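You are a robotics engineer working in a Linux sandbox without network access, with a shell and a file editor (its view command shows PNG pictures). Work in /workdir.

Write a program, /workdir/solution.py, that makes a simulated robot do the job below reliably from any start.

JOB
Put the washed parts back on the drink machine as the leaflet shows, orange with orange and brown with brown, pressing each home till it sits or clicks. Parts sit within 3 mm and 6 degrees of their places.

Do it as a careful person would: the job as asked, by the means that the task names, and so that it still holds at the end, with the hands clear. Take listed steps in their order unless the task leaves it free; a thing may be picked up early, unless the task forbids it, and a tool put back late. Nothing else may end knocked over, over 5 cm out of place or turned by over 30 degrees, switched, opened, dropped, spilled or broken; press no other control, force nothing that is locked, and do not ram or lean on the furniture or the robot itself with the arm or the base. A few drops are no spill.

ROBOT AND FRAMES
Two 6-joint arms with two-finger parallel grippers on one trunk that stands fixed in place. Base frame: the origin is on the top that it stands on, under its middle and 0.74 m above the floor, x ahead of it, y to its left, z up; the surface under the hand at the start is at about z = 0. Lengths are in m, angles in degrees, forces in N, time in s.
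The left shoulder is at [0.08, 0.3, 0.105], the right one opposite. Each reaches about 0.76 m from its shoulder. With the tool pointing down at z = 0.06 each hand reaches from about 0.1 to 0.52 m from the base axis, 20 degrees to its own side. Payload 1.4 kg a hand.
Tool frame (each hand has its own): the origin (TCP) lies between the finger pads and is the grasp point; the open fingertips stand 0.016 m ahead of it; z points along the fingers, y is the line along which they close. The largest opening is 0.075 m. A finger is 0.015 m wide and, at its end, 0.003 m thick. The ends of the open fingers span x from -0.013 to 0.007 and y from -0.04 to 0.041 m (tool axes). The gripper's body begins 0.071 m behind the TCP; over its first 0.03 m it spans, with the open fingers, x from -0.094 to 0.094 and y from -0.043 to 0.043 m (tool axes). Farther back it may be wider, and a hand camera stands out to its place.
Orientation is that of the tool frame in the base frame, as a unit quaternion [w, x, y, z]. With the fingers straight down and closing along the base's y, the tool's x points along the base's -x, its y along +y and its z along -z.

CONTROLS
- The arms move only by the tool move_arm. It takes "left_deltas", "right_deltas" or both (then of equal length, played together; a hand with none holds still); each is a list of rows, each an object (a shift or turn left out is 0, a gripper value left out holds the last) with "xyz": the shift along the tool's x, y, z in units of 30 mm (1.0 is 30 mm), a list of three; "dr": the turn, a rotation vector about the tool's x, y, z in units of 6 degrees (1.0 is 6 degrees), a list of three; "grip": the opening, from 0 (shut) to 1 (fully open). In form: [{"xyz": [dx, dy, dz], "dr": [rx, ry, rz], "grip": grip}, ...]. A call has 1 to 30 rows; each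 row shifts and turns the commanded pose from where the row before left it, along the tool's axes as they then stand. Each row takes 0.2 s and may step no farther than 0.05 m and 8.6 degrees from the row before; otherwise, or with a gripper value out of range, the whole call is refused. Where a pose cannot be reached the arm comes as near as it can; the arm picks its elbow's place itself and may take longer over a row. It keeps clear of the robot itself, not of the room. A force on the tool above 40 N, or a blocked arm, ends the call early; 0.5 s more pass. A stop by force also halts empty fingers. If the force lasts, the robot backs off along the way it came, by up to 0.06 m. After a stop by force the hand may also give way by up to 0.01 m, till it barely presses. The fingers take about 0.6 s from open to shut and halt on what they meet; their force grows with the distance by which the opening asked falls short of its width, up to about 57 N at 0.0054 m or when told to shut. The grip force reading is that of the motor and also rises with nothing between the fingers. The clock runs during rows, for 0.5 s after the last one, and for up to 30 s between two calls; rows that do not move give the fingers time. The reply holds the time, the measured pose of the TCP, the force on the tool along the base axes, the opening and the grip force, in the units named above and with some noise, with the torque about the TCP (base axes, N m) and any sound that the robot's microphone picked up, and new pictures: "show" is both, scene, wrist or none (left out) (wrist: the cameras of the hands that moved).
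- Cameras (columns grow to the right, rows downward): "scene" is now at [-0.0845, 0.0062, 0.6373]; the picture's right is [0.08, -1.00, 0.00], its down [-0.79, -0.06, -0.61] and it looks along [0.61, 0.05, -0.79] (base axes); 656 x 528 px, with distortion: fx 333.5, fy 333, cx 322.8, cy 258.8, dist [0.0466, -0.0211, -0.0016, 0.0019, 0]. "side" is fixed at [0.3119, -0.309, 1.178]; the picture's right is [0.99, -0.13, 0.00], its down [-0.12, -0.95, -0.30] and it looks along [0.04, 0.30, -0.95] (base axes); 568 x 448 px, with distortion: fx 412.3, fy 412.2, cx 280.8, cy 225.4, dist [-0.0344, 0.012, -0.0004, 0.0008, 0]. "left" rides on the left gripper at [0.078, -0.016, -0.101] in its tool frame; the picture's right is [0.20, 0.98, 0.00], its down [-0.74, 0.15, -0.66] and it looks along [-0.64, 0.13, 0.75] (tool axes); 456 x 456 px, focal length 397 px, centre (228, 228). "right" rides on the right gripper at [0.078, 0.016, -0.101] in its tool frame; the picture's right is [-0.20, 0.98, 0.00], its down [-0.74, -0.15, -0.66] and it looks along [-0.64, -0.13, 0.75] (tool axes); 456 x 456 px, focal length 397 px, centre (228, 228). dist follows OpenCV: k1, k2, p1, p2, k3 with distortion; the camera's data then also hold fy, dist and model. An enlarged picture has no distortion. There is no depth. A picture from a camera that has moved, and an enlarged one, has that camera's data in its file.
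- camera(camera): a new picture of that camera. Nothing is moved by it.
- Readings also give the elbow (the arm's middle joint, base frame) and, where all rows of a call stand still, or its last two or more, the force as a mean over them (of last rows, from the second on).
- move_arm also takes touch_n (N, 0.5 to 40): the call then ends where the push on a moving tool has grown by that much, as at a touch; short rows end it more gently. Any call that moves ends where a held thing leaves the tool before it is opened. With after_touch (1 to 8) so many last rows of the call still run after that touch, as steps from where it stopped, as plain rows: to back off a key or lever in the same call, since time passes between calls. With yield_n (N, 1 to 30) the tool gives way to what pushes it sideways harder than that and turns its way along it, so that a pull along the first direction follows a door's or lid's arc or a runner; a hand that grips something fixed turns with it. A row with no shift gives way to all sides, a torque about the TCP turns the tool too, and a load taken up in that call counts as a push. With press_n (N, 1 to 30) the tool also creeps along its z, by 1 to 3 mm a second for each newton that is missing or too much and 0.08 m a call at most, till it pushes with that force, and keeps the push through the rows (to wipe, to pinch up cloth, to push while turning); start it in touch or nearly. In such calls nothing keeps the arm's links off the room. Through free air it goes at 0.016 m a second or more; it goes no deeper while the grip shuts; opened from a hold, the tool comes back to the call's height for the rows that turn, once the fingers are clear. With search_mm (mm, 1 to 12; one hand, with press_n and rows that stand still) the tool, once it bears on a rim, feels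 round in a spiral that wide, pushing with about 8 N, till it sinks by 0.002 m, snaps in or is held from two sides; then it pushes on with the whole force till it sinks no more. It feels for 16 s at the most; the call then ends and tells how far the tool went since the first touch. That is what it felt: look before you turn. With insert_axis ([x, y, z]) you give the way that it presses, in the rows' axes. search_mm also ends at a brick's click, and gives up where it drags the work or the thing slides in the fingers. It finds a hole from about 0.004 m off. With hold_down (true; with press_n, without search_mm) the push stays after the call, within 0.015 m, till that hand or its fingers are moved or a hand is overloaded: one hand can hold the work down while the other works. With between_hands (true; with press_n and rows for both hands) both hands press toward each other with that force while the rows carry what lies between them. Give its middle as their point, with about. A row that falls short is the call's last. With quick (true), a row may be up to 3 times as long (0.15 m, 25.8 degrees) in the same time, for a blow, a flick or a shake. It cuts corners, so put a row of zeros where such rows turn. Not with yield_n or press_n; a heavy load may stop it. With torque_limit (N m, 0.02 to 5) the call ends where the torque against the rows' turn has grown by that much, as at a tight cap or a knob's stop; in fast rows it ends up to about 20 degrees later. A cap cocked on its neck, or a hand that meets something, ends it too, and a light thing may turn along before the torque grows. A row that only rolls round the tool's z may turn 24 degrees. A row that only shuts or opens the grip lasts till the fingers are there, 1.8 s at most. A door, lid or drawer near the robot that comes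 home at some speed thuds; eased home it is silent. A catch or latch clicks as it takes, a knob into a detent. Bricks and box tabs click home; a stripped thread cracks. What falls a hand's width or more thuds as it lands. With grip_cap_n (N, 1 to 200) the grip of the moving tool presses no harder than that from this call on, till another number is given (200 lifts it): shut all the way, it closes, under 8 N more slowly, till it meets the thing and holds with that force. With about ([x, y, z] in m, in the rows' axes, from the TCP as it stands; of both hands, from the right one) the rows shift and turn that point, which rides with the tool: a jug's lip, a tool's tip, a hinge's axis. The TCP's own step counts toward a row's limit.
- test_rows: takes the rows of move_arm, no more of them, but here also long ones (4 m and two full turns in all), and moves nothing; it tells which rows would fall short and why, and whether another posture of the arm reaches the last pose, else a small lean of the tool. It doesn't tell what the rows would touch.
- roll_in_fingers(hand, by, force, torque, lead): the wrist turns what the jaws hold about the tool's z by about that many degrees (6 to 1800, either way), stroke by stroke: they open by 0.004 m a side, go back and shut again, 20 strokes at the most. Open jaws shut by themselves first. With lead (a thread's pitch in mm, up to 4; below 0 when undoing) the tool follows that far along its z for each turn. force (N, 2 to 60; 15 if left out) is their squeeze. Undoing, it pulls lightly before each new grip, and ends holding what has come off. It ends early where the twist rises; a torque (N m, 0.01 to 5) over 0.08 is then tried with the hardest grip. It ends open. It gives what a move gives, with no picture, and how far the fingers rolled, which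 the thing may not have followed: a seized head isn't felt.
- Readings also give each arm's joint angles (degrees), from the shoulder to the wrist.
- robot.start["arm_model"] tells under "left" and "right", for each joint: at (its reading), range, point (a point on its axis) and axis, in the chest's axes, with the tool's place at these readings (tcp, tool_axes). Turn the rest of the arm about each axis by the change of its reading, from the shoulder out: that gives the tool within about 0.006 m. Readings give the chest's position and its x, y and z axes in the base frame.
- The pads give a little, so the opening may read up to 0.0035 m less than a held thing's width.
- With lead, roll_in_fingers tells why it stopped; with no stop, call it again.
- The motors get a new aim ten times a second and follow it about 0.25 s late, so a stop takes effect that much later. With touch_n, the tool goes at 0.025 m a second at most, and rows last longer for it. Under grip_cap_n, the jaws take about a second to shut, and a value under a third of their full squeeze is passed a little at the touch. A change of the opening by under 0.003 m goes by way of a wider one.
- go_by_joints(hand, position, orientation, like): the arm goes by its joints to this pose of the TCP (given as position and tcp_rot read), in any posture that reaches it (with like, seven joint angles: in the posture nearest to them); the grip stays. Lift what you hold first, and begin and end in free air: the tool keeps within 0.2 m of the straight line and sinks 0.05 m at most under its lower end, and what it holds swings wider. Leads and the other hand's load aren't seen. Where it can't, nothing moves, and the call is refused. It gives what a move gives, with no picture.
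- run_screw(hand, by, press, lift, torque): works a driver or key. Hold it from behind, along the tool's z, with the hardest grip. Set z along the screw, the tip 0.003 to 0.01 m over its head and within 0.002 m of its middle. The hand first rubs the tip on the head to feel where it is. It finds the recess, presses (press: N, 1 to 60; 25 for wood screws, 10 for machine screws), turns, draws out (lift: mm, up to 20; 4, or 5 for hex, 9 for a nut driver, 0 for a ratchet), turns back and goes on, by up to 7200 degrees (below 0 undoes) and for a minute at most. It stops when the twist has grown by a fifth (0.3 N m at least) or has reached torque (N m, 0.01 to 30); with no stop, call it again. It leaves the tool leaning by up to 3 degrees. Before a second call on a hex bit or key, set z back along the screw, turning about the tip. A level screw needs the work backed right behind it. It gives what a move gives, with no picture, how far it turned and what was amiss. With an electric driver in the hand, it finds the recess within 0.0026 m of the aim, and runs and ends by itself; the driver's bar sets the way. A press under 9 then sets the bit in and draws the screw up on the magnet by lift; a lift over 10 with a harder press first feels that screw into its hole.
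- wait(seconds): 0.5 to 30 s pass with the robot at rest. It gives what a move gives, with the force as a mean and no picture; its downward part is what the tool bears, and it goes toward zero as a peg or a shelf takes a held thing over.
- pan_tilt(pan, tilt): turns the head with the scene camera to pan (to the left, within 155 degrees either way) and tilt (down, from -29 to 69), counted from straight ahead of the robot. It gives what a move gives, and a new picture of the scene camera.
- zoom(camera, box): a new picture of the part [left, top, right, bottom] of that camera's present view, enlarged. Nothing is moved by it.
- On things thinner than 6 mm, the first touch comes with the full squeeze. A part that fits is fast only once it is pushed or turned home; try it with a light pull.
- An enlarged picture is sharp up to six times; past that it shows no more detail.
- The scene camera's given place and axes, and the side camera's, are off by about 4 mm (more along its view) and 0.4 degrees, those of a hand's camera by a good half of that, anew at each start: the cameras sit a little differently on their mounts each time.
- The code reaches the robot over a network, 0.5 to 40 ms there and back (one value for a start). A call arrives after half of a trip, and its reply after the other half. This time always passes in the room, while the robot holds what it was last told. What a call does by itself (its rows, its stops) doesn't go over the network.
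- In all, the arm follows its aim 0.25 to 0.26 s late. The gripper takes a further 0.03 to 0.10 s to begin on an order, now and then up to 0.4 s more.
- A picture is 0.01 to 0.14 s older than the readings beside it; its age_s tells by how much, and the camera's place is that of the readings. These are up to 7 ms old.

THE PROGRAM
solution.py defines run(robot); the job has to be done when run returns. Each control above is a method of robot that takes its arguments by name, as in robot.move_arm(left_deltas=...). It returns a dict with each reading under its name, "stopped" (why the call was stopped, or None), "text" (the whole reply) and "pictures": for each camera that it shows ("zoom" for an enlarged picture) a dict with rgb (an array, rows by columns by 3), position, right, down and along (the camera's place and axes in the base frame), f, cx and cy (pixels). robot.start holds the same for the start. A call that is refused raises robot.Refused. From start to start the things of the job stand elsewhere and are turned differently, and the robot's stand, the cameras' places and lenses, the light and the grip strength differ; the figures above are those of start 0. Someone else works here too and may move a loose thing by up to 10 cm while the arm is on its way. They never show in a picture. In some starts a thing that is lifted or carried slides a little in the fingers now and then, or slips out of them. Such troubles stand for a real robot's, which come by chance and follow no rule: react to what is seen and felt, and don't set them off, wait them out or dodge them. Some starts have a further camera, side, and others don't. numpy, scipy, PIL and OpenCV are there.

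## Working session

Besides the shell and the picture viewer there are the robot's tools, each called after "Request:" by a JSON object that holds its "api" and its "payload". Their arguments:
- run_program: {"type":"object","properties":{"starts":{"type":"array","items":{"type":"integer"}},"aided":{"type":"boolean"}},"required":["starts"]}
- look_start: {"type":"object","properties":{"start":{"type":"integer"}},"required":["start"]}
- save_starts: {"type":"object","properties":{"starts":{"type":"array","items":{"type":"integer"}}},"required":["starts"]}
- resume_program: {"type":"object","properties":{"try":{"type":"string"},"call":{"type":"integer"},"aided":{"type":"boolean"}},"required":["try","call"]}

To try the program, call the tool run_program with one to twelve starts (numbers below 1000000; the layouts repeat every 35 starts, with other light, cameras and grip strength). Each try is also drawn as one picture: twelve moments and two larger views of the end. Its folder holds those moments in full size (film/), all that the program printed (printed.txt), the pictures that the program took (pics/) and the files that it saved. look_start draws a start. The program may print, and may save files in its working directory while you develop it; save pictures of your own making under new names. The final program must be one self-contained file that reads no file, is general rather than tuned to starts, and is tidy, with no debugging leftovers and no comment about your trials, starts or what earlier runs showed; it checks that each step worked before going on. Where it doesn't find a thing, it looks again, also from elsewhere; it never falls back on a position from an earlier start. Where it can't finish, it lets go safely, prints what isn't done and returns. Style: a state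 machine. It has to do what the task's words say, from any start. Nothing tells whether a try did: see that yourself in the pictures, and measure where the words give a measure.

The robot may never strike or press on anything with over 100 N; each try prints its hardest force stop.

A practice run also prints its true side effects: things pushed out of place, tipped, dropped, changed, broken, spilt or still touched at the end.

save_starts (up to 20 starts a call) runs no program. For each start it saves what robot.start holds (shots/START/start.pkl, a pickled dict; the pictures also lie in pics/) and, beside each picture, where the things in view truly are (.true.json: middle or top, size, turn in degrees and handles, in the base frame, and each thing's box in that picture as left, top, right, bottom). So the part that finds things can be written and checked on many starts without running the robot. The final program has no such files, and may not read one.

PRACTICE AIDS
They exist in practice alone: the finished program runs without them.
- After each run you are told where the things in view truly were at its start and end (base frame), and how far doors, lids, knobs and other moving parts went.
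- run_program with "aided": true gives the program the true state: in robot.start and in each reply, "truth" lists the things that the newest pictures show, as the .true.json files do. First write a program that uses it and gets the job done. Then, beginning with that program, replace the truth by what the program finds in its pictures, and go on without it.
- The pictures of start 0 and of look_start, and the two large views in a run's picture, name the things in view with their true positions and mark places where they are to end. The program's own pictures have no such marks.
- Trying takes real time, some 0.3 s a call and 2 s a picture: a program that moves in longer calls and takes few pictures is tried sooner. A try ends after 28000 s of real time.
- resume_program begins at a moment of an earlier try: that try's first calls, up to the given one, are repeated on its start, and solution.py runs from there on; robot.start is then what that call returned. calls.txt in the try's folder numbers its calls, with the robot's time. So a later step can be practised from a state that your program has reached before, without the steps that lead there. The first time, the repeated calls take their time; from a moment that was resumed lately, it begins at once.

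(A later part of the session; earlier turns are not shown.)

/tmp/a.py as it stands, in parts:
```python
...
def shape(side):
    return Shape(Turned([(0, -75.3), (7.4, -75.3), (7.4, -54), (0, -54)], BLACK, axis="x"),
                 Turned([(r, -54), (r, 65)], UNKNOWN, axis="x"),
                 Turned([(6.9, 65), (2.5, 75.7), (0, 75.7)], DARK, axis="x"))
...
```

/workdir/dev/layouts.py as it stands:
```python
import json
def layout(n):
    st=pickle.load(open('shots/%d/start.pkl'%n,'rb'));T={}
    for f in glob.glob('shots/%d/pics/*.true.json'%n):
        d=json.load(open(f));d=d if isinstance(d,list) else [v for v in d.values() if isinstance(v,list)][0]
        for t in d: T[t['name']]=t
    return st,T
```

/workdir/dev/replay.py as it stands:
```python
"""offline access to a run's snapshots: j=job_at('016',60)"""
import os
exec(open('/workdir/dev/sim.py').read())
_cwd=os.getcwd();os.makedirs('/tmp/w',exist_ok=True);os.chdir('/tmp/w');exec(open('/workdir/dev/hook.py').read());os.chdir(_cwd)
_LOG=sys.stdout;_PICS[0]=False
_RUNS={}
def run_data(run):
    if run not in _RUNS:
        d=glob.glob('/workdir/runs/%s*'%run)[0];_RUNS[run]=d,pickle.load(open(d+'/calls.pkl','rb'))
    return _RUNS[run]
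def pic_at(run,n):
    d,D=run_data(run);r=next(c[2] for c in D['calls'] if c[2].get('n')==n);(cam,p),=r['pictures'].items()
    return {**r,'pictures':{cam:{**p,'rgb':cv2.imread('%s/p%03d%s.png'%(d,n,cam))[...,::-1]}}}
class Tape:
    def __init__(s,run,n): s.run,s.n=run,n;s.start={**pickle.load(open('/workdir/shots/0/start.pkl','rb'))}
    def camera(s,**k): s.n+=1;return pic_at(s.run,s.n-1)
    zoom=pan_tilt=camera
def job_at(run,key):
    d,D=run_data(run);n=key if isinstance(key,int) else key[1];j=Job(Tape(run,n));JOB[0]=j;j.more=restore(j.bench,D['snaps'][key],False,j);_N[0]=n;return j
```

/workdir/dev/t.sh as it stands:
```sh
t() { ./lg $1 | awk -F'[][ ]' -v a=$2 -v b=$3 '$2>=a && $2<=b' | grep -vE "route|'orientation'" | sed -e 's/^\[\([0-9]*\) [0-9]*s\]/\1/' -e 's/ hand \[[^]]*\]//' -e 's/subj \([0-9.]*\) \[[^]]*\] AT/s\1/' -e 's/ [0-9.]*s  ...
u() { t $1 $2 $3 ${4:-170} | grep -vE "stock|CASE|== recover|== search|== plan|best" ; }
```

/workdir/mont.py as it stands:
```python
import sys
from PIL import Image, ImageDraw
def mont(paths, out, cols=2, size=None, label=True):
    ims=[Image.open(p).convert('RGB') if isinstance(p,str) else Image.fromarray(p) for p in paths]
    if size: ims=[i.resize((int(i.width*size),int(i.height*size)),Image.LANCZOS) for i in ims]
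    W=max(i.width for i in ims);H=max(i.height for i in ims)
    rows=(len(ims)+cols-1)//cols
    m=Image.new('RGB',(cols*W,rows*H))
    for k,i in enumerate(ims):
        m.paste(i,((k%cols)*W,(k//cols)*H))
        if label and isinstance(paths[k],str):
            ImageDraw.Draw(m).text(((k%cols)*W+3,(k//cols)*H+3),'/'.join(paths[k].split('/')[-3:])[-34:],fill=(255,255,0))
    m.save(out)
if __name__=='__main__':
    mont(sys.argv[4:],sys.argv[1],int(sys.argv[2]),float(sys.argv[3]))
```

```bash
cd /workdir; . dev/t.sh; echo ---16 Raug; t 026_start16 697 722 190; echo ---15 Raug; u 026_start15 850 875 190 | tail -22
```

```text
---16 Raug
697 l+ 0.71 s0.63 [0.1 0 0 0 0 0 ] T [-1 -1 0] -90,0 ERR [1.3 0.6 0.5] 
697 == plan right auger
697 == pick right auger grasp right 10.8 [-70 -6 10 9 150 40] 14.8 False False
699 r 0.66 subj 0.51 [-1.3 -0.2 -0.1 0 0 0.7] T [73 -162 -172] -94,0 ERR [-3.7 43 -8.7] 
702 r 0.54 subj 0.10 [0.1 0 0.2 0.1 0.1 -0.2] T [73 -161 -172] -94,0 ERR [-4.1 41.4 -8.5] 
702 == lift right auger
704 shifted right auger True 0.12 [0.4 -5 7.5 -0.3 4.4 2.2] NOW [431 -129 32] up [-0.15 -0.52 0.84] T [64 -160 -162] -93,3 ERR [-2.8 41.7 -0.6]
704 r 0.33 subj 0.36 [0.4 -5.1 7.1 -0.5 4.6 2.4] T [64 -160 -162] -93,3 ERR [-4.1 41 0.3] GONE [panel] 
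704 == carry right auger
704 TROUBLE (it lies badly in the hand) [carry, regrasp]
705 == recover right auger
706 r 0.31 subj 0.39 [0 -0.1 0 0 0 -0.1] T [64 -160 -162] -93,3 ERR [-4.4 41.4 0.2] GONE [panel] 
706 == carry right auger
706 TROUBLE (it lies badly in the hand) [carry, regrasp]
707 == recover right auger
708 r 0.32 subj 0.37 [0 -0.1 0 0 0 -0.1] T [64 -160 -162] -93,3 ERR [-4.1 41.4 0.5] GONE [panel] 
708 == carry right auger
708 TROUBLE (it lies badly in the hand) [carry, regrasp]
709 == recover right auger
710 r 0.3 subj 0.37 [0 -0.1 -0.1 0 0.1 -0.1] T [64 -160 -162] -93,3 ERR [-4.9 42.3 0.5] 
710 == carry right auger
710 TROUBLE (it lies badly in the hand) [carry, regrasp]
711 == recover right auger
712 r 0.34 subj 0.37 [0 -0.1 -0.1 0 0.1 -0.1] T [64 -160 -162] -93,3 ERR [-6.3 41.7 -0.5] 
712 == carry right auger
712 TROUBLE (it lies badly in the hand) [carry, regrasp]
713 == recover right auger
714 r 0.34 subj 0.37 [0 -0.1 -0.1 0 0.1 -0.1] T [64 -160 -162] -93,3 ERR [-6.9 41.7 -0.3] 
714 == carry right auger
714 TROUBLE (it lies badly in the hand) [carry, regrasp]
715 == put_back right auger
717 TROUBLE (it slipped out of the fingers) [put_back, put_back, go, travel, send, call, call]
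718 == put_back right auger
721 SKIPPED [right auger]
721 == plan left chute
721 == pick left chute grasp left 2.7 [-14 0 42 0 135 0] 40.8 False False
---15 Raug
854 == carry right auger
856  l 8 t 1183.8 F [2.1, 1.5, -1.8] w 0.1/38 left hand out of reach, approached as far as the arm can: row 1 (row 1: the arm would meet the other arm; short by 0.018 m and 5.0 degrees)
856 TROUBLE (the pose is out of reach) [carry, post_watcher, post, go, travel, send, call, call]
858 r 0.49 subj 0.73 [0 -0.7 -0.2 0 0.1 -0.6] T [-220 230 -162] 1,28 ERR [-0.4 1.4 0.6] 
858 == carry right auger
860  l 7 t 1188.5 F [-0.6, -0.1, 0.2] w 0.1/38 left hand out of reach, approached as far as the arm can: row 1 (row 1: the arm would meet the other arm; short by 0.033 m and 5.0 degrees)
860 TROUBLE (the pose is out of reach) [carry, post_watcher, post, go, travel, send, call, call]
862 r 0.5 subj 0.73 [0 -0.7 -0.2 0 0.2 -0.6] T [-220 230 -162] 1,28 ERR [-0.4 1.6 0.8] 
862 == carry right auger
864  l 7 t 1193.2 F [-0.1, -0.3, 0.2] w 0.1/38 left hand out of reach, approached as far as the arm can: row 1 (row 1: the arm would meet the other arm; short by 0.032 m and 5.0 degrees)
864 TROUBLE (the pose is out of reach) [carry, post_watcher, post, go, travel, send, call, call]
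866 r 0.5 subj 0.74 [0 -0.8 -0.1 0 0.1 -0.6] T [-220 230 -160] 1,28 ERR [-0.4 1.8 0.1] 
866 == carry right auger
868  l 7 t 1197.9 F [3.6, 1.3, 0.6] w 0.1/38 left hand out of reach, approached as far as the arm can: row 1 (row 1: the arm would meet the other arm; short by 0.033 m and 5.0 degrees)
868 TROUBLE (the pose is out of reach) [carry, post_watcher, post, go, travel, send, call, call]
869 == put_back right auger
872 r 0.38 subj 0.66 [-0.1 -0.7 -0.2 0 0.1 -0.5] T [-217 234 -158] 0,3 ERR [-1.6 1.3 -0.3] 
873  r 11 t 1207.7 F [1.4, 1.3, 5.6] w 14.2/53 the right wrist leant on something, up to 12 N
874  r 2 t 1208.8 F [0.7, 0.2, 4.4] w 28.4/0 the right wrist leant on something, up to 9 N
875  r 6 t 1210.9 F [1.8, 6.1, 0.5] w 28.4/0 the right wrist leant on something, up to 8 N
875 SKIPPED [right auger]
875 == pick left chute grasp left 2.4 [-14 0 42 0 135 0] 40.8 False False
```

```bash
cd /workdir; . dev/t.sh; echo ---0 panel; u 026_start0 1080 1130 190; echo ---19 panel; u 026_start19 1183 1260 170
```

```text
---0 panel
1080 l+ 0.73 s0.66 [0.2 -0.1 -0.1 -0.3 0.3 -0.1] T [0 0 1] -90,0 ERR [0.2 0.3 -0.8] 
1080 == pick panel grasp left 3.6 [-82 0 55 0 130 0] 5 False False
1083 shifted panel True 0.26 [-3.6 -8.1 -0.7 0 0 -1.7] NOW [448 -146 47] up [0 0 1] T [211 -181 -117] 0,5 ERR [-14.3 -6 10.9]
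1083 l 0.55 subj 0.39 [-4 -4.3 -2.3 0.9 -0.4 -1.3] T [211 -181 -117] 0,5 ERR [-14.8 -4.7 9.5] 
1085 TROUBLE (the fingers did not close on it) [pick]
1097 search panel False 0.13 [0 0 0 0 0 0] NOW [451 -138 48] up [0 0 1] T [211 -181 -117] 0,5 ERR [-11.7 1.9 11.8]
1101 search_all panel True 0.13 [133.9 85.8 -15.3 5.7 5 90 ] NOW [588 -52 32] up [0.01 0.12 0.99] T [211 -181 -117] 0,5 ERR [125.4 87.9 -3.9] [[199.0, 256.0], [655.0, 2
1101 TROUBLE (no grip reaches it) [plan, grasp]
1116 search_all panel True 0.50 [0 5 3.8 0 -0.5 0.6] NOW [583 -51 36] up [0.02 0.12 0.99] T [211 -181 -117] 0,5 ERR [120.6 88.4 0.4] [[199.0, 256.0], [655.0, 240.0], [3
1116 TROUBLE (no grip reaches it) [plan, grasp]
---19 panel
1183 r+ 0.69 s0.63 [0.9 0 0.3 -0.3 0.4 0 ] T [0 100 1] -90,0 ERR [0.7 -100.2 -0.4] 
1183 == pick panel grasp left 4.0 [-92 0 55 0 130 0] 5 False False
1186 l 0.64 subj 0.70 [-0.7 -0.2 0 0 0 -0.1] T [166 -175 -117] -1,0 ERR [-1.3 -0.5 -0.7] 
1189 l 0.67 subj 0.58 [0 1.2 0 -0.6 0 0.3] T [166 -174 -117] -1,1 ERR [-2.1 -0.1 -0.8] 
1189 == lift panel
1191 l 0.66 subj 0.58 [0.2 0.3 0.3 0.1 -0.2 0.2] T [164 -170 -98] -1,1 ERR [-1.9 0.5 -0.1] 
1191 == carry panel
1195 r 0.68 1.0s GONE [grille] 
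1199 l+ 0.63 s0.75 [-1.4 -1.6 47.9 0.2 1 -0.4] T [-2 1 47] -91,1 ERR [0 -0.1 0.7] GONE [grille, 
1199 == align panel
1205 l+ 0.64 s0.75 [-0.6 0.5 39.3 0.2 -0.2 -0.1] T [0 0 39] -90,0 ERR [0.1 0.7 0.1] GONE [grille, right 
1205 == enter panel
1209 l+ 0.63 s0.78 [0 0.4 31.3 0.4 -0.3 0.2] T [0 0 31] -90,1 ERR [-0.1 0.1 0.1] GONE [grille, right f
1209 == press panel
1214 l+ 0.63 s0.80 [0.5 0.9 20.5 1.3 -6.4 0.3] T [-1 1 20] -90,7 ERR [1 1.5 0.2] GONE [grille, 
1219 l+ 0.63 s0.81 [0.8 1.1 19.7 1.6 -7.2 0.4] T [0 1 19] -90,8 ERR [0 1.6 0.3] GONE [grille, right 
1219 TROUBLE (it does not go all the way in) [press]
1223 l+ 0.63 s0.81 [1.1 1.2 20 1.8 -7.2 0.4] T [0 1 19] -90,8 ERR [0 1.3 0.5] GONE [grille, right funnel] 
1223 == press panel
1229 l+ 0.62 s0.81 [1.5 0.9 19.3 0.6 -7.8 0.5] T [0 1 19] -90,8 ERR [0.3 1.3 -0.1] GONE [grille,
1234 shifted panel True 0.35 [5.5 -0.3 13.7 0.2 -9.7 -0.2] NOW [257 41 171] up [0.16 0.01 0.99] T [0 1 17] -90,9 ERR [0.6 1 0.5]
1234 l+ 0.62 s0.79 [2.5 1.1 18.2 0.7 -9.1 0.5] T [0 1 17] -90,9 ERR [0.4 0.8 0.6] GONE [grille, righ
1234 TROUBLE (it does not go all the way in) [press]
1238 l+ 0.62 s0.79 [2.8 1.1 18.3 0.8 -9.2 0.4] T [0 1 18] -90,9 ERR [0.4 0.6 -0.3] GONE [grille, right funnel] 
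1238 == align panel
1246 l+ 0.62 s0.75 [1.4 0.7 37.4 0.3 0 -0.1] T [0 -2 37] -90,0 ERR [0.2 0.6 0.2] GONE [grille, 
1253 l+ 0.62 s0.75 [0.1 -1 38.4 0.1 0 0.1] T [-2 0 38] -90,0 ERR [0.7 -0.1 0.2] GONE [grille, right 
1253 == enter panel
1257 l+ 0.62 s0.78 [0.7 0.1 32.8 0.6 -0.5 -0.1] T [-1 -1 32] -90,1 ERR [0.5 0.5 0.6] GONE [grille, rig
1257 == align panel
```

```bash
cd /workdir; ls runs/026_start16/v69* runs/026_start16/v70*; python3 mont.py /tmp/m1.jpg 3 0.7 runs/026_start16/v699.jpg runs/026_start16/v702.jpg runs/026_start16/v704.jpg; grep -n "^\[699\|^\[702\|^\[704" -A1 runs/026_start16/log.txt | cut -c1-330; grep "^\[" runs/026_start16/log.txt | grep -E "stock|right auger" | cut -c1-230 | head -40
```

```text
runs/026_start16/v697.jpg
runs/026_start16/v699.jpg
runs/026_start16/v702.jpg
runs/026_start16/v704.jpg
runs/026_start16/v706.jpg
runs/026_start16/v708.jpg
849:[699 1810s]   look r 0.66 hand [-0.6 -0.5  0.3  0.2 -0.1  0.2] subj 0.51 [-1.3 -0.2 -0.1  0.  -0.   0.7] 1.2s TRUE off [  73. -162. -172.] yaw -94.0 tilt 0 ERR [-3.7 43.  -8.7] 
850-         delta [ 1.17 -1.84  1.59 -1.98  1.17  2.31] machine:0.67/184 mat:0.61/330 Rauger:0.64/34 Rlid:0.62/59 panel:0.82/86
--
853:[702 1817s]   look r 0.54 hand [-0.7 -1.8  0.5  0.2 -0.1  0. ] subj 0.10 [ 0.1  0.   0.2  0.1  0.1 -0.2] 1.0s TRUE off [  73. -161. -172.] yaw -94.0 tilt 0 ERR [-4.1 41.4 -8.5] 
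854-         delta [ 0.62 -2.17  2.46 -2.63  1.    1.51] machine:0.52/75 mat:0.50/245 Rauger:0.12/30 Rlid:0.52/3 panel:0.77/76
855:[702 1817s] == lift right auger
856-[703 1822s]    . r 6  t 1109.6 F [1.8, 0.1, -9.1] w 17.7/57
857:[704 1823s]   shifted right auger True 0.12 [ 0.4 -5.   7.5 -0.3  4.4  2.2] NOW [ 431. -129.   32.] up [-0.15 -0.52  0.84] 0.1s TRUE off [  64. -160. -162.] yaw -93.0 tilt 3 ERR [-2.8 41.7 -0.6]
858:[704 1823s]   look r 0.33 hand [ 0.6  0.2  0.5  0.1  0.1 -0.4] subj 0.36 [ 0.4 -5.1  7.1 -0.5  4.6  2.4] 1.1s TRUE off [  64. -160. -162.] yaw -93.0 tilt 3 ERR [-4.1 41.   0.3] GONE ['panel'] 
859-         delta [ 0.77 -2.06  2.41 -2.61  1.03  1.4 ] machine:0.52/98 mat:0.22/220 Rauger:0.44/39 Rlid:0.21/9 panel:0.15/61
860:[704 1823s] == carry right auger
861:[704 1831s] TROUBLE Trouble('it lies badly in the hand') ['carry', 'regrasp']
862-[705 1848s] == recover right auger
[8 11s]   stock [array([-2.1, -2.1, -0.2]), array([-2.2,  1.9, -0.3])] ['0.82', '0.74', '0.67'] machine:0.83/1226 mat:0.71/820 pan:0.52/245 grille:0.48/305 Lfunnel:0.92/90 Rfunnel:0.92/85 Ltrap:0.64/116 Rtrap:0.71/105 Lcanister:0.
[34 47s]   stock [array([ 0.2, -1.8, -0.1]), array([0. , 0.2, 0. ])] ['0.82', '0.77', '0.66'] machine:0.82/1216 mat:0.71/817 pan:0.58/257 grille:0.49/313 Lfunnel:0.91/94 Rfunnel:0.92/89 Ltrap:0.63/115 Rtrap:0.70/107 Lcanister:0.77
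[240 581s]   stock [array([-0.6, -0. , -0.1]), array([ 1.1, -0.6,  0.2])] ['0.77', '0.73', '0.67'] machine:0.78/1165 mat:0.71/865 pan:0.64/260 grille:0.47/369 Lnozzle:0.81/70 Lfunnel:0.93/91 Rfunnel:0.93/86 Ltrap:0.62/115 Rtrap:0.
[271 658s]   stock [array([-0., -0.,  0.]), array([ 0.4, -0.4,  0.2])] ['0.77', '0.75', '0.68'] machine:0.77/1162 mat:0.72/876 pan:0.64/259 grille:0.47/370 Lnozzle:0.81/68 Rnozzle:0.00/17 Lfunnel:0.93/92 Rfunnel:0.93/87 Ltrap:0.61
[371 908s]   stock [array([-0.5, -0.2,  0. ]), array([ 0.3, -0.8,  0.3])] ['0.77', '0.69', '0.62'] machine:0.78/1136 mat:0.66/910 pan:0.62/257 grille:0.47/365 Lnozzle:0.21/9 Rnozzle:0.79/49 Lfunnel:0.92/143 Rfunnel:0.60/88 Ltrap:0
[374 912s]   search right auger True 0.52 [ 7.7 -3.5 -8.2  0.   0.  -1.5] NOW [ 451. -178.   15.] up [-0. -0.  1.] 1.5s TRUE off [  73. -162. -172.] yaw -94.0 tilt 0 ERR [ 7.8 -5.1 -8.3]
[387 935s]   stock [array([-0.1, -0. , -0. ]), array([ 0.1, -0. ,  0. ])] ['0.77', '0.69', '0.63'] machine:0.77/1132 mat:0.66/924 pan:0.64/257 grille:0.47/364 Lnozzle:0.20/9 Rnozzle:0.78/49 Lfunnel:0.92/143 Rfunnel:0.79/92 Ltrap:0
[409 991s]   stock [array([ 0., -0.,  0.]), array([-0.3,  0.1, -0.1])] ['0.77', '0.70', '0.64'] machine:0.77/1132 mat:0.67/928 pan:0.64/257 grille:0.47/364 Lnozzle:0.18/9 Rnozzle:0.78/49 Lfunnel:0.92/143 Rfunnel:0.54/87 Ltrap:0.61
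[425 1040s]   look r 0.46 hand [-0.   0.   0.4 -0.1 -0.1  0.1] subj 0.21 [-0.   0.2  0.1  1.2 -0.  -1.4] 1.8s TRUE off [   7. -214. -119.] yaw -80.0 tilt 2 ERR [ 3.   3.5 11.6] GONE ['right auger'] 
[436 1053s]   stock [array([-0.2,  0. , -0.1]), array([ 0.2,  0. , -0. ])] ['0.77', '0.71', '0.62'] machine:0.78/1132 mat:0.67/936 pan:0.64/258 grille:0.48/365 Lnozzle:0.12/9 Rnozzle:0.78/49 Lfunnel:0.92/143 Rfunnel:0.09/91 Ltrap:
[440 1061s]   search right auger True 0.37 [-14.5  46.2   0.1  -0.   -0.    1.7] NOW [ 440. -131.   15.] up [-0. -0.  1.] 2.7s TRUE off [  73. -162. -172.] yaw -94.0 tilt 0 ERR [-2.3 42.4 -8.3]
[532 1309s]   stock [array([-0.2, -0.1, -0. ]), array([ 0.4, -1.1,  0.1])] ['0.79', '0.73', '0.62'] machine:0.80/1132 mat:0.68/968 pan:0.58/260 grille:0.46/368 Lnozzle:0.22/9 Rnozzle:0.11/4 Lfunnel:0.80/42 Rfunnel:0.91/103 Ltrap:0
[697 1794s] == plan right auger
[697 1798s] == pick right auger grasp right 10.8 [-70.  -6.  10.   9. 150.  40.] 14.8 False False
[702 1817s] == lift right auger
[704 1823s]   shifted right auger True 0.12 [ 0.4 -5.   7.5 -0.3  4.4  2.2] NOW [ 431. -129.   32.] up [-0.15 -0.52  0.84] 0.1s TRUE off [  64. -160. -162.] yaw -93.0 tilt 3 ERR [-2.8 41.7 -0.6]
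[704 1823s] == carry right auger
[705 1848s] == recover right auger
[706 1849s] == carry right auger
[707 1879s] == recover right auger
[708 1880s] == carry right auger
[709 1907s] == recover right auger
[710 1909s] == carry right auger
[711 1932s] == recover right auger
[712 1934s] == carry right auger
[713 1961s] == recover right auger
[714 1962s] == carry right auger
[715 1985s] == put_back right auger
[718 2003s] == put_back right auger
[721 2010s] SKIPPED ['right auger']
[738 2040s]   stock [array([ 0.2,  0.3, -0.1]), array([-5.1,  0.6,  0.4])] ['0.73', '0.75', '0.14'] machine:0.74/695 mat:0.40/992 pan:0.65/257 grille:0.43/364 Lnozzle:0.16/9 Rnozzle:0.08/4 Lfunnel:0.75/43 Rfunnel:0.77/25 Ltrap:0.6
[832 2383s]   stock [array([-0.4,  0.2,  0. ]), array([-0.7, -0.5,  0.1])] ['0.69', '0.73', '0.13'] machine:0.70/669 mat:0.39/1025 pan:0.75/258 grille:0.42/366 Lnozzle:0.25/9 Rnozzle:0.15/4 Lfunnel:0.86/40 Rfunnel:0.69/25 Ltrap:0.
[857 2480s]   look r+ 0.62 hand [ 0.9  1.1 -0.7 -0.1 -0.  -0.2] subj 0.50 [ 0.  -0.1  1.7 -0.3  0.6  0. ] AT [-1.7  0.4 40.4 -0.8  0.7  0.1] 5.3s TRUE off [-1. -0. 39.] yaw 6.0 tilt 90 ERR [-0.4  0.9  1.8] GONE ['right auger'] 
[862 2496s]   look r+ 0.61 hand [-0.4 -1.   0.4  0.2 -0.  -0. ] subj 0.53 [ 0.1  0.  -0.4  0.2  0.5 -0.1] AT [ 0.4 -1.5 41.8 -0.2  0.5 -0.2] 5.2s TRUE off [ 1. -2. 41.] yaw -46.0 tilt 90 ERR [-0.4  0.7  1.2] GONE ['right auger'] 
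[866 2509s]   look r+ 0.62 hand [ 0.  -0.2  0.1  0.   0.  -0. ] subj 0.54 [-0.1 -0.  -0.  -0.1  0.2 -0. ] AT [ 0.1  0.5 41.  -0.1  0.2 -0.1] 5.1s TRUE off [-0. -0. 40.] yaw -106.0 tilt 89 ERR [0.3 0.7 1.4] GONE ['right auger'] 
[870 2525s]   look r+ 0.62 hand [-0.2 -0.2  0.3  0.1 -0.   0.1] subj 0.50 [-0.4 -0.   0.  -0.1  0.7  0.1] AT [-0.3 -0.2 39.9  0.4  0.3 -0. ] 10.4s TRUE off [-0. -1. 39.] yaw -123.0 tilt 89 ERR [-0.1  0.8  1.3] GONE ['right auger']
[877 2557s]   look r+ 0.62 hand [ 0.8  1.2 -0.6 -0.2  0.  -0.1] subj 0.49 [ 0.1 -0.1  0.4 -0.1 -1.  -0.1] AT [-2.7  1.2 41.7  0.  -0.7  0.3] 10.3s TRUE off [-3.  1. 40.] yaw -133.0 tilt 89 ERR [0.1 0.3 2. ] GONE ['right auger'] 
[881 2576s]   look r+ 0.63 hand [-0.2 -0.1 -0.3 -0.  -0.   0. ] subj 0.47 [ 0.9 -1.8 -0.6 -0.   0.3 -0.1] AT [ 1.  -2.5 40.9  0.1  0.1 -0.2] 9.5s TRUE off [ 1. -1. 40.] yaw -104.0 tilt 89 ERR [ 0.1 -1.4  1.2] GONE ['right auger'] 
[885 2592s]   look r+ 0.62 hand [ 0.  -0.   0.1  0.  -0.  -0. ] subj 0.49 [-0.1  0.1  0.1  0.3 -0.3  0.1] AT [-0.4  0.5 43.4  0.3 -0.1  0.1] 8.4s TRUE off [-1.  2. 42.] yaw -103.0 tilt 89 ERR [ 0.7 -1.5  1.7] GONE ['right auger'] 
[889 2609s]   look r+ 0.62 hand [ 0.2  0.3 -0.4 -0.1  0.  -0. ] subj 0.49 [-0.6  1.8  0.4 -0.2 -0.2  0. ] AT [-0.5  1.7 40.4  1.1 -1.   0. ] 8.4s TRUE off [-1.  1. 39.] yaw -116.0 tilt 88 ERR [0.2 0.4 1.8] GONE ['right auger'] 
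```

```bash
cd /workdir; cat dev/shoves.py; for s in 14 19 17; do echo == $s; python3 dev/shoves.py 026_start$s 2>&1 | cut -c1-200 | head -40; done
```

```text
import sys,re,glob,pickle,numpy as np
np.set_printoptions(precision=1,suppress=True,linewidth=200)
for d in sorted(glob.glob('/workdir/runs/%s*'%sys.argv[1])):
    C={c[2].get('n'):c for c in pickle.load(open(d+'/calls.pkl','rb'))['calls']};L=open(d+'/log.txt').read().split('\n')
    marks=[(int(m[1]),m[2],m[3],i) for i,l in enumerate(L) if (m:=re.match(r'\[(\d+) \d+s\] == (\w+) ?(.*)',l))]
    for a,b in zip(marks,marks[1:]):
        if a[1]=='shove' and 'auger' in a[2]:
            out=[];p0=None
            for n in range(a[0]+1,b[0]+1):
                name,kw,r=C[n]
                if name!='move_arm': continue
                h='left' if 'left_deltas' in kw else 'right';rows=kw[h+'_deltas'];p=np.array(r[h+'_position'])*1e3
                if len(rows)==2 and rows[0].get('grip')==0 and p0 is None: p0=p;out.append('w%.1f'%(r[h+'_width']*1e3));continue
                if p0 is not None and len(rows)==2 and rows[0].get('grip'): break
                if p0 is not None and len(rows)>2: out.append('%d%s%s'%(len(rows),(p-p0).round(1),'POP' if r.get('heard') else ''))
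            T=[m[1] for l in L[a[3]:b[3]+8] if (m:=re.search(r'TRUE off \[([^\]]*)\]',l))]
            print(d[-7:],a[0],a[2][0],re.sub(r'\[ +','[',re.sub(' +',' ',' '.join(out))),'|',[re.sub(r'[ .]+',' ',t).strip() for t in T])
== 14
start14 482 l w14.2 14[16.5 -0.2 -1.3] 27[16.3 -0.1 -0.9] 28[16.4 -0.2 -1. ] 29[16.4 -0.2 -1. ] | ['-23 -0 -0', '-7 -0 -0', '-7 -0 -0']
start14 515 l w13.8 11[1.1 0.4 -0.1] 27[1.1 0.5 -0.2] 28[1. 0.8 -0.1] 29[0.9 0.4 0.3] | ['-7 -0 -0', '-7 -0 -0', '-7 -0 -0']
start14 547 l w14.0 11[1. 0.5 -0.3] 27[1. 0.5 -0.1] 28[1. 0.6 0.1] 29[1. 0.6 0.1] | ['-7 -0 -0', '-7 -0 -0', '-7 -0 -0']
start14 581 l w14.3 11[1.5 1.1 -0.2] 27[1.3 0.9 -0.1] 28[1.2 0.8 -0.1] 29[1.2 0.9 -0.3] | ['-7 -0 -0', '-7 -0 -0', '-7 -0 -0']
start14 615 l w14.2 11[0.6 0.1 -0.1] 27[0.5 0.5 0. ] 28[0.7 0.6 0.1] 29[0.5 0.8 0.2] | ['-7 -0 -0', '-8 -0 -0', '-8 -0 -0']
start14 647 l w14.5 12[1.4 1. -0.5] 27[9. 0.2 1.5]POP | ['-8 -0 -0', '-0 -0 0', '16 -138 -172']
start14 695 r w14.3 13[21.1 -0.5 0. ] | ['-22 1 -0', '0 -0 -0', '-79 355 -170']
== 19
start19 734 l w14.2 14[15.4 1.3 0. ] 27[15.2 1.4 0.1] 28[15.2 1.6 0.2] 29[15.2 1.6 0.1] | ['-21 -1 -0', '-7 -1 -0', '-7 -1 -0']
start19 765 l w14.0 11[1.8 1.8 0.3] 27[1.9 1.8 0.3] 28[2. 1.9 0.3] 29[2. 1.9 0.3] | ['-7 -1 -0', '-7 -1 -0', '-7 -1 -0']
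start19 798 l w14.3 11[1.3 0.8 -0.2] 27[7.5 -0.7 1.3]POP | ['-7 -1 -0', '-0 0 0', '25 -165 -172']
start19 861 r w14.2 13[16.4 -0.1 -0.8] 27[16.3 0.5 -0.6] 29[16.4 0.4 -1. ] 30[16.3 0.7 -0.8] | ['-23 0 -0', '-7 0 -0', '-7 0 -0']
start19 894 r w14.1 11[0.9 -0.1 -0.4] 27[1. 0. -0.4] 29[0.9 0.3 -0.5] 30[1. 0.4 -0.1] | ['-7 0 -0', '-7 1 -0', '-7 1 -0']
start19 928 r w14.0 11[1.9 -0.1 -0.7] 27[1.7 0.2 -0.5] 29[2.1 0.5 -0.5] 30[2. 0.6 -0.5] | ['-7 1 -0', '-7 1 -0', '-7 1 -0']
start19 960 r w14.4 11[7.7 -1.9 0.7] | ['-7 1 -0', '0 -1 -0', '-3 345 -170']
== 17
start17 579 l w14.3 14[22.9 0.5 0.2] | ['-23 -0 -0', '-1 -0 -0', '43 -176 -172']
start17 701 r w14.4 13[14.1 -0.7 0. ] 27[14.2 -0.6 0. ] 28[14.3 -0.3 -0.1] 30[14.4 -0.7 0.1] | ['-20 0 -0', '-7 0 -0', '-7 0 -0']
start17 733 r w14.4 11[1.2 -0.5 -0.4] 27[1.1 -0.4 -0.5] 28[1.2 -0.3 -0.2] 30[1.5 -0.4 -0.1] | ['-7 0 -0', '-7 1 -0', '-7 1 -0']
start17 766 r w14.3 11[1.6 -1.1 -0.2] 27[1.6 -1. -0.3] 28[1.6 -1.3 -0.3] 30[2.1 -1.2 -0.3] | ['-7 1 -0', '-7 1 -0', '-10 357 -170']
```

```bash
cd /workdir; . dev/t.sh; u 026_start18 541 600 170 | head -30; ls runs/026_start18/p55* runs/026_start18/p56*
```

```text
541 r+ 0.72 s0.72 [-0.3 -0.1 -0.3 -0.1 0.6 0 ] T [0 0 0] -90,0 ERR [0.3 -0.1 -0.1] 
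541 == pick left auger grasp left 3.4 [-70 3 11 -5 149 -20] 14.8 False False
543 l 0.63 subj 0.57 [-0.1 0 0 0 0 -0.1] T [23 144 -172] -89,0 ERR [-0.9 0.9 -0.1] 
546 l 0.59 subj 0.47 [-0.1 -0.2 0 0.2 -0.1 -0.3] T [23 144 -172] -89,1 ERR [-1.1 0.4 -0.1] 
546 == lift left auger
548 l 0.6 s0.57 [18.7 143.8 -144.3 0.4 1.1 -0.3] T [20 144 -144] -89,1 ERR [-1.2 0.2 -0.8] 
548 == carry left auger
550 r 0.6
554 l+ 0.65 s0.50 [-154.9 2 -0.4 1.2 1.1 0.5] T [-155 1 0] -90,1 ERR [0.1 1.6 -0.9] 
554 == align left auger
560 l+ 0.65 s0.49 [-140.3 0.6 -1.2 -0.3 0.6 -0.1] T [-141 0 0] -91,0 ERR [0.8 1.2 -0.7] 
564 l+ 0.65 s0.43 [-141.2 -1.1 -0.7 0.1 0.5 0.1] T [-142 -2 0] -91,1 ERR [0.9 1.4 -1.2] 
571 l+ 0.65 s0.43 [-141.8 -0.1 0.2 -0.2 1.8 0.3] T [-142 -1 4] -91,1 ERR [0.3 1.4 -3.3] 
571 == enter left auger
575 l+ 0.65 s0.42 [-135.8 1 2.6 0.1 -0.3 -0.6] T [-136 0 4] -92,2 ERR [0.3 1.5 -1.9] 
575 == align left auger
579 l+ 0.66 s0.43 [-139.7 3.6 -0.3 0 0.3 3 ] T [-140 -1 2] -91,2 ERR [0.4 5.2 -2.8] 
583 l+ 0.66 s0.42 [-140.5 -0.2 -0.5 0.2 0.8 -0.4] T [-141 -4 2] -94,2 ERR [0.5 4.3 -3 ] 
590 l+ 0.66 s0.44 [-139.8 1.3 -1.4 0.1 0.4 0.9] T [-140 -4 2] -93,2 ERR [0.2 5.8 -3.9] 
590 == enter left auger
594 l+ 0.66 s0.44 [-135.3 3.6 -2.9 0.9 0.7 0.4] T [-136 -2 0] -95,1 ERR [0.7 6.1 -2.4] 
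594 == press left auger
595  l 30 t 911.7 F [-2.4, 0.8, -0.9] w 14.3/56 heard: pop
600 l+ 0.56 s0.23 [-20.7 -4.5 -1.2 -0.7 -0.3 -0.6] T [-51 7 52] -74,54 ERR [30.4 -11.1 -53.7] GON
600 == release left auger
runs/026_start18/p550right.png
runs/026_start18/p552left.png
runs/026_start18/p553zoom.png
runs/026_start18/p554zoom.png
runs/026_start18/p558left.png
runs/026_start18/p559zoom.png
runs/026_start18/p560zoom.png
runs/026_start18/p562left.png
runs/026_start18/p563zoom.png
runs/026_start18/p564zoom.png
runs/026_start18/p569left.png
```

```bash
cd /workdir; python3 - <<'E'
import cv2,numpy as np
d='runs/026_start18/'
ims=[cv2.imread(d+f) for f in ('p569left.png','p570zoom.png','p571zoom.png')]
ims=[(255*(cv2.resize(i,None,fx=560/i.shape[0],fy=560/i.shape[0],interpolation=cv2.INTER_CUBIC)/255.)**.7).astype(np.uint8) for i in ims]
ims[0]=ims[0][::-1,::-1];ims[1]=ims[1][::-1,::-1]
v=cv2.imread(d+'v571.jpg');a=np.hstack(ims);v=cv2.resize(v,(a.shape[1],560))
cv2.imwrite('/tmp/m1.jpg',np.vstack([a,v]))
E
```

```text
(no output)
```

View /tmp/m1.jpg

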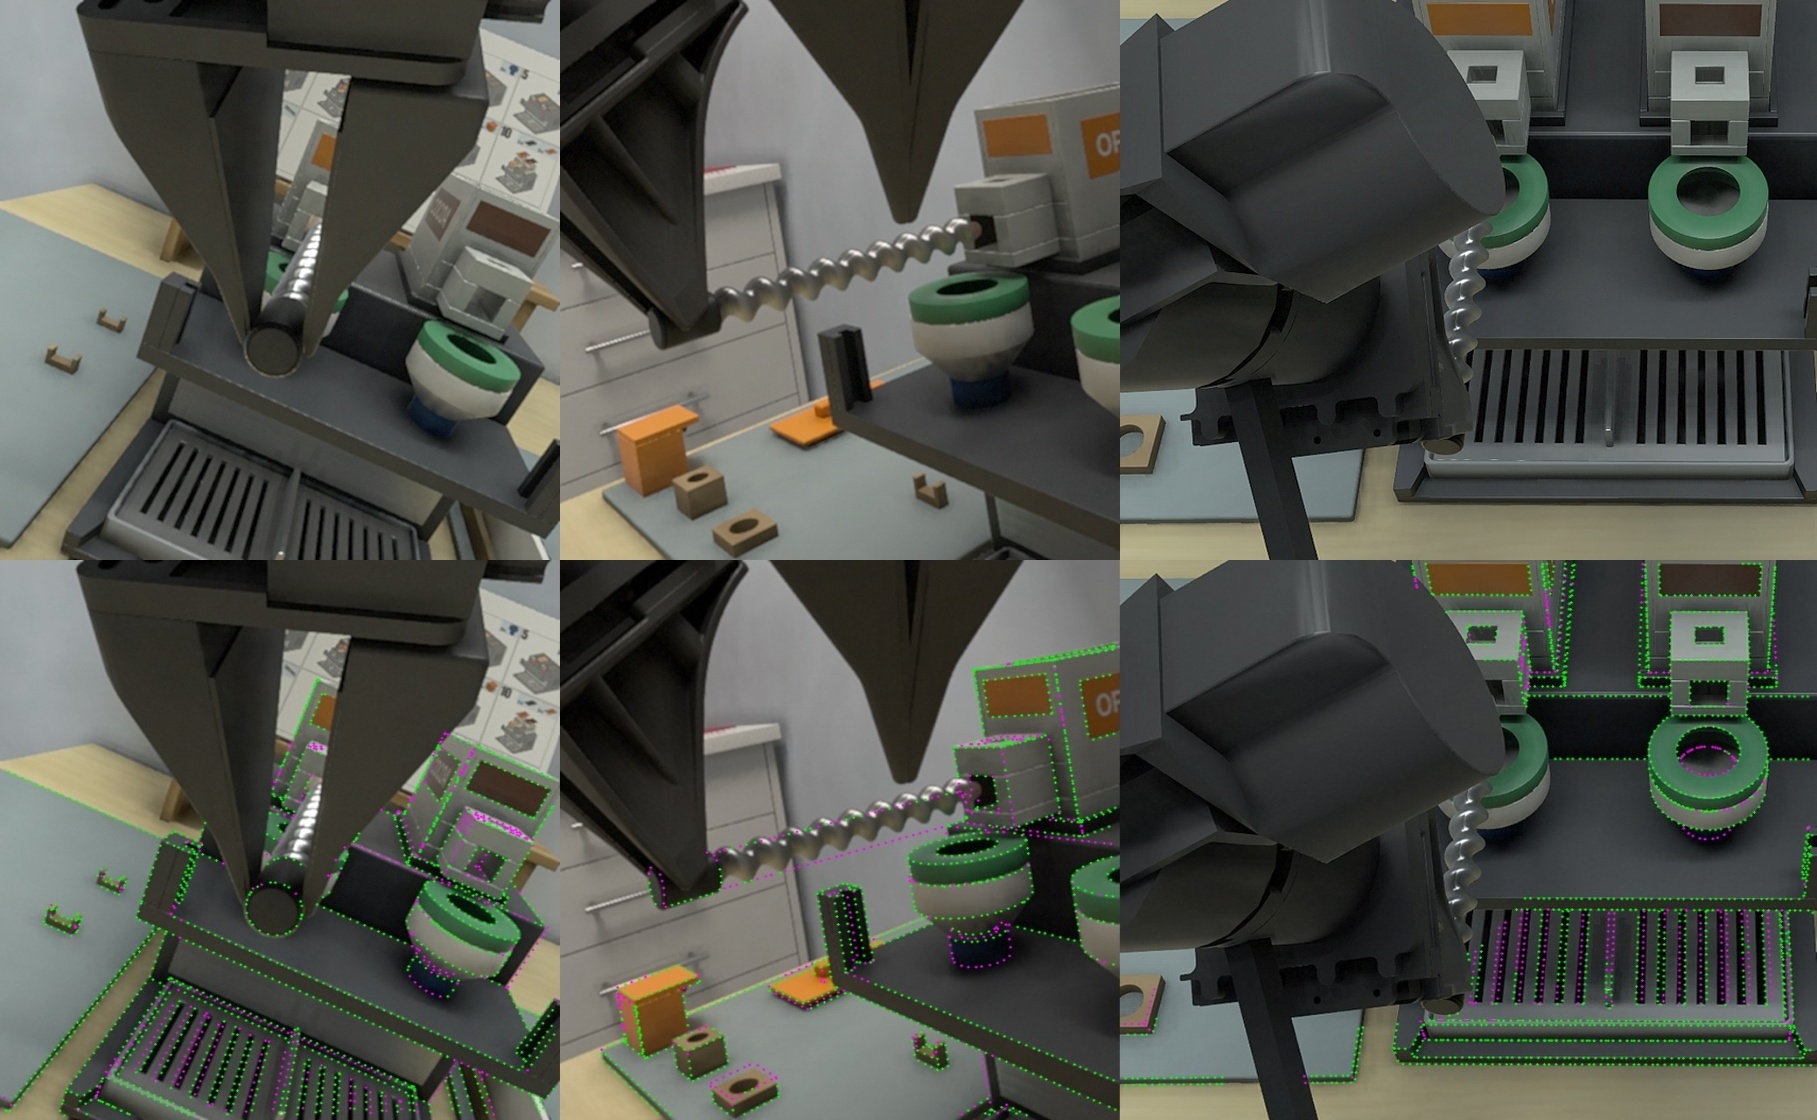

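```bash
cd /workdir; cat dev/relook.py; cat dev/sim.py | head -40
```

```text
"""relook(run, name, shape=None): replay the looks at a part; returns rows (n, tag, err xyz, sight, shifted)"""
import os;os.environ['OMP_NUM_THREADS']=os.environ['OPENBLAS_NUM_THREADS']='1'
exec(open('/workdir/dev/replay.py').read())
_LOG=open('/dev/null','w')
def truth_of(run,n,b,p):
    d,D=run_data(run);_TRUTH.clear()
    for c in D['calls']:
        if n<=c[2].get('n',-1)<=n+2 and c[2].get('truth') and c[0] in('camera','zoom'): t=c[2]['truth'];_TRUTH.append((n,t['things'] if isinstance(t,dict) else t))
    s=true_error(b,p);return np.array(s.split('ERR')[1].strip(' []').split(),float) if s else np.full(3,np.nan)
def relook(run,name,tags,shape=None,step=1):
    d,D=run_data(run);out=[]
    keys=[k for k in D['snaps'] if isinstance(k,tuple) and k[0]=='pre']
    for k in keys:
        m=pickle.loads(D['snaps'][k])['more']
        if m['subject'] is None or ('look',k[1]) not in D['snaps']: continue
        tag=pickle.loads(D['snaps'][('look',k[1])])['more']['tag']
        if tag not in tags or [kk.name for kk in KINDS for _ in kk.sides][m['subject']]!=name: continue
        out.append((k,tag))
    rows=[]
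    for k,tag in out[::step]:
        j=job_at(run,k);b=j.bench;m=j.more;a=b.arms[m['side']];p=b.parts[m['subject']]
        if shape:
            for q in b.parts:
                if q.name==name: q.shape=shape(q.side)
        b.look(a,p,b.arms[-a.side] if m['helped'] else None);rows.append((k[1],tag,truth_of(run,k[1],b,p),b.sight(p)))
    return rows
"""offline bench from saved starts: exec(open('dev/sim.py').read())"""
import sys,glob,pickle,time,json
exec(''.join(open(f).read() for f in sorted(glob.glob('/workdir/src/*.py'))))
exec(open('/workdir/dev/layouts.py').read())
np.set_printoptions(precision=2,suppress=True,linewidth=200)
U6=np.array([1e3]*3+[1/DEG]*3)
def six(T): return difference(np.eye(4),T)*U6
class Fake:
    def __init__(s,start): s.start=start
def bench(n):
    st,T=layout(n);b=Bench(Fake(st));b.machine.local=shift(289,40 if n!=13 else -60)
    for s,k in((1,'orange canister'),(-1,'cocoa canister')): b.mats[s].local=pose(None,[*T[k]['centre'][:2],0])@spin(z=T[k]['yaw']+90)
    b.head.local=camera_pose(st['pictures']['scene']);b.overview=View(st['pictures']['scene'],b.head)
    return b
def put_arm(a,T,width=75):
    a.read=a.chain.joints(T);a.width=width
    for s,f in zip(SIDES,a.fingers): f.local=shift(y=s*width/2)
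    a.reckon()
def render(b,frame,f=397,size=(456,456),centre=None,k=1,flip=False):
    v=View(dict(f=f/k,cx=(centre or size)[0]/(1 if centre else 2)/k,cy=(centre or size)[1]/(1 if centre else 2)/k,rgb=np.zeros((size[1]//k,size[0]//k,3))),frame)
    px=np.stack(np.meshgrid(np.arange(v.size[0]),np.arange(v.size[1])),-1).reshape(-1,2).astype(float)
    d,n,c=trace(b.scene,v.world[:3,3],v.rays(px));c[c[:,0]<0]=(150,120,170)
    im=(c*(0.6+0.3*n[:,2:]+0.15*n[:,1:2])*1.3).clip(0,255).reshape(v.size[1],v.size[0],3).astype(np.uint8)
    return im[::-1,::-1] if flip else im
```

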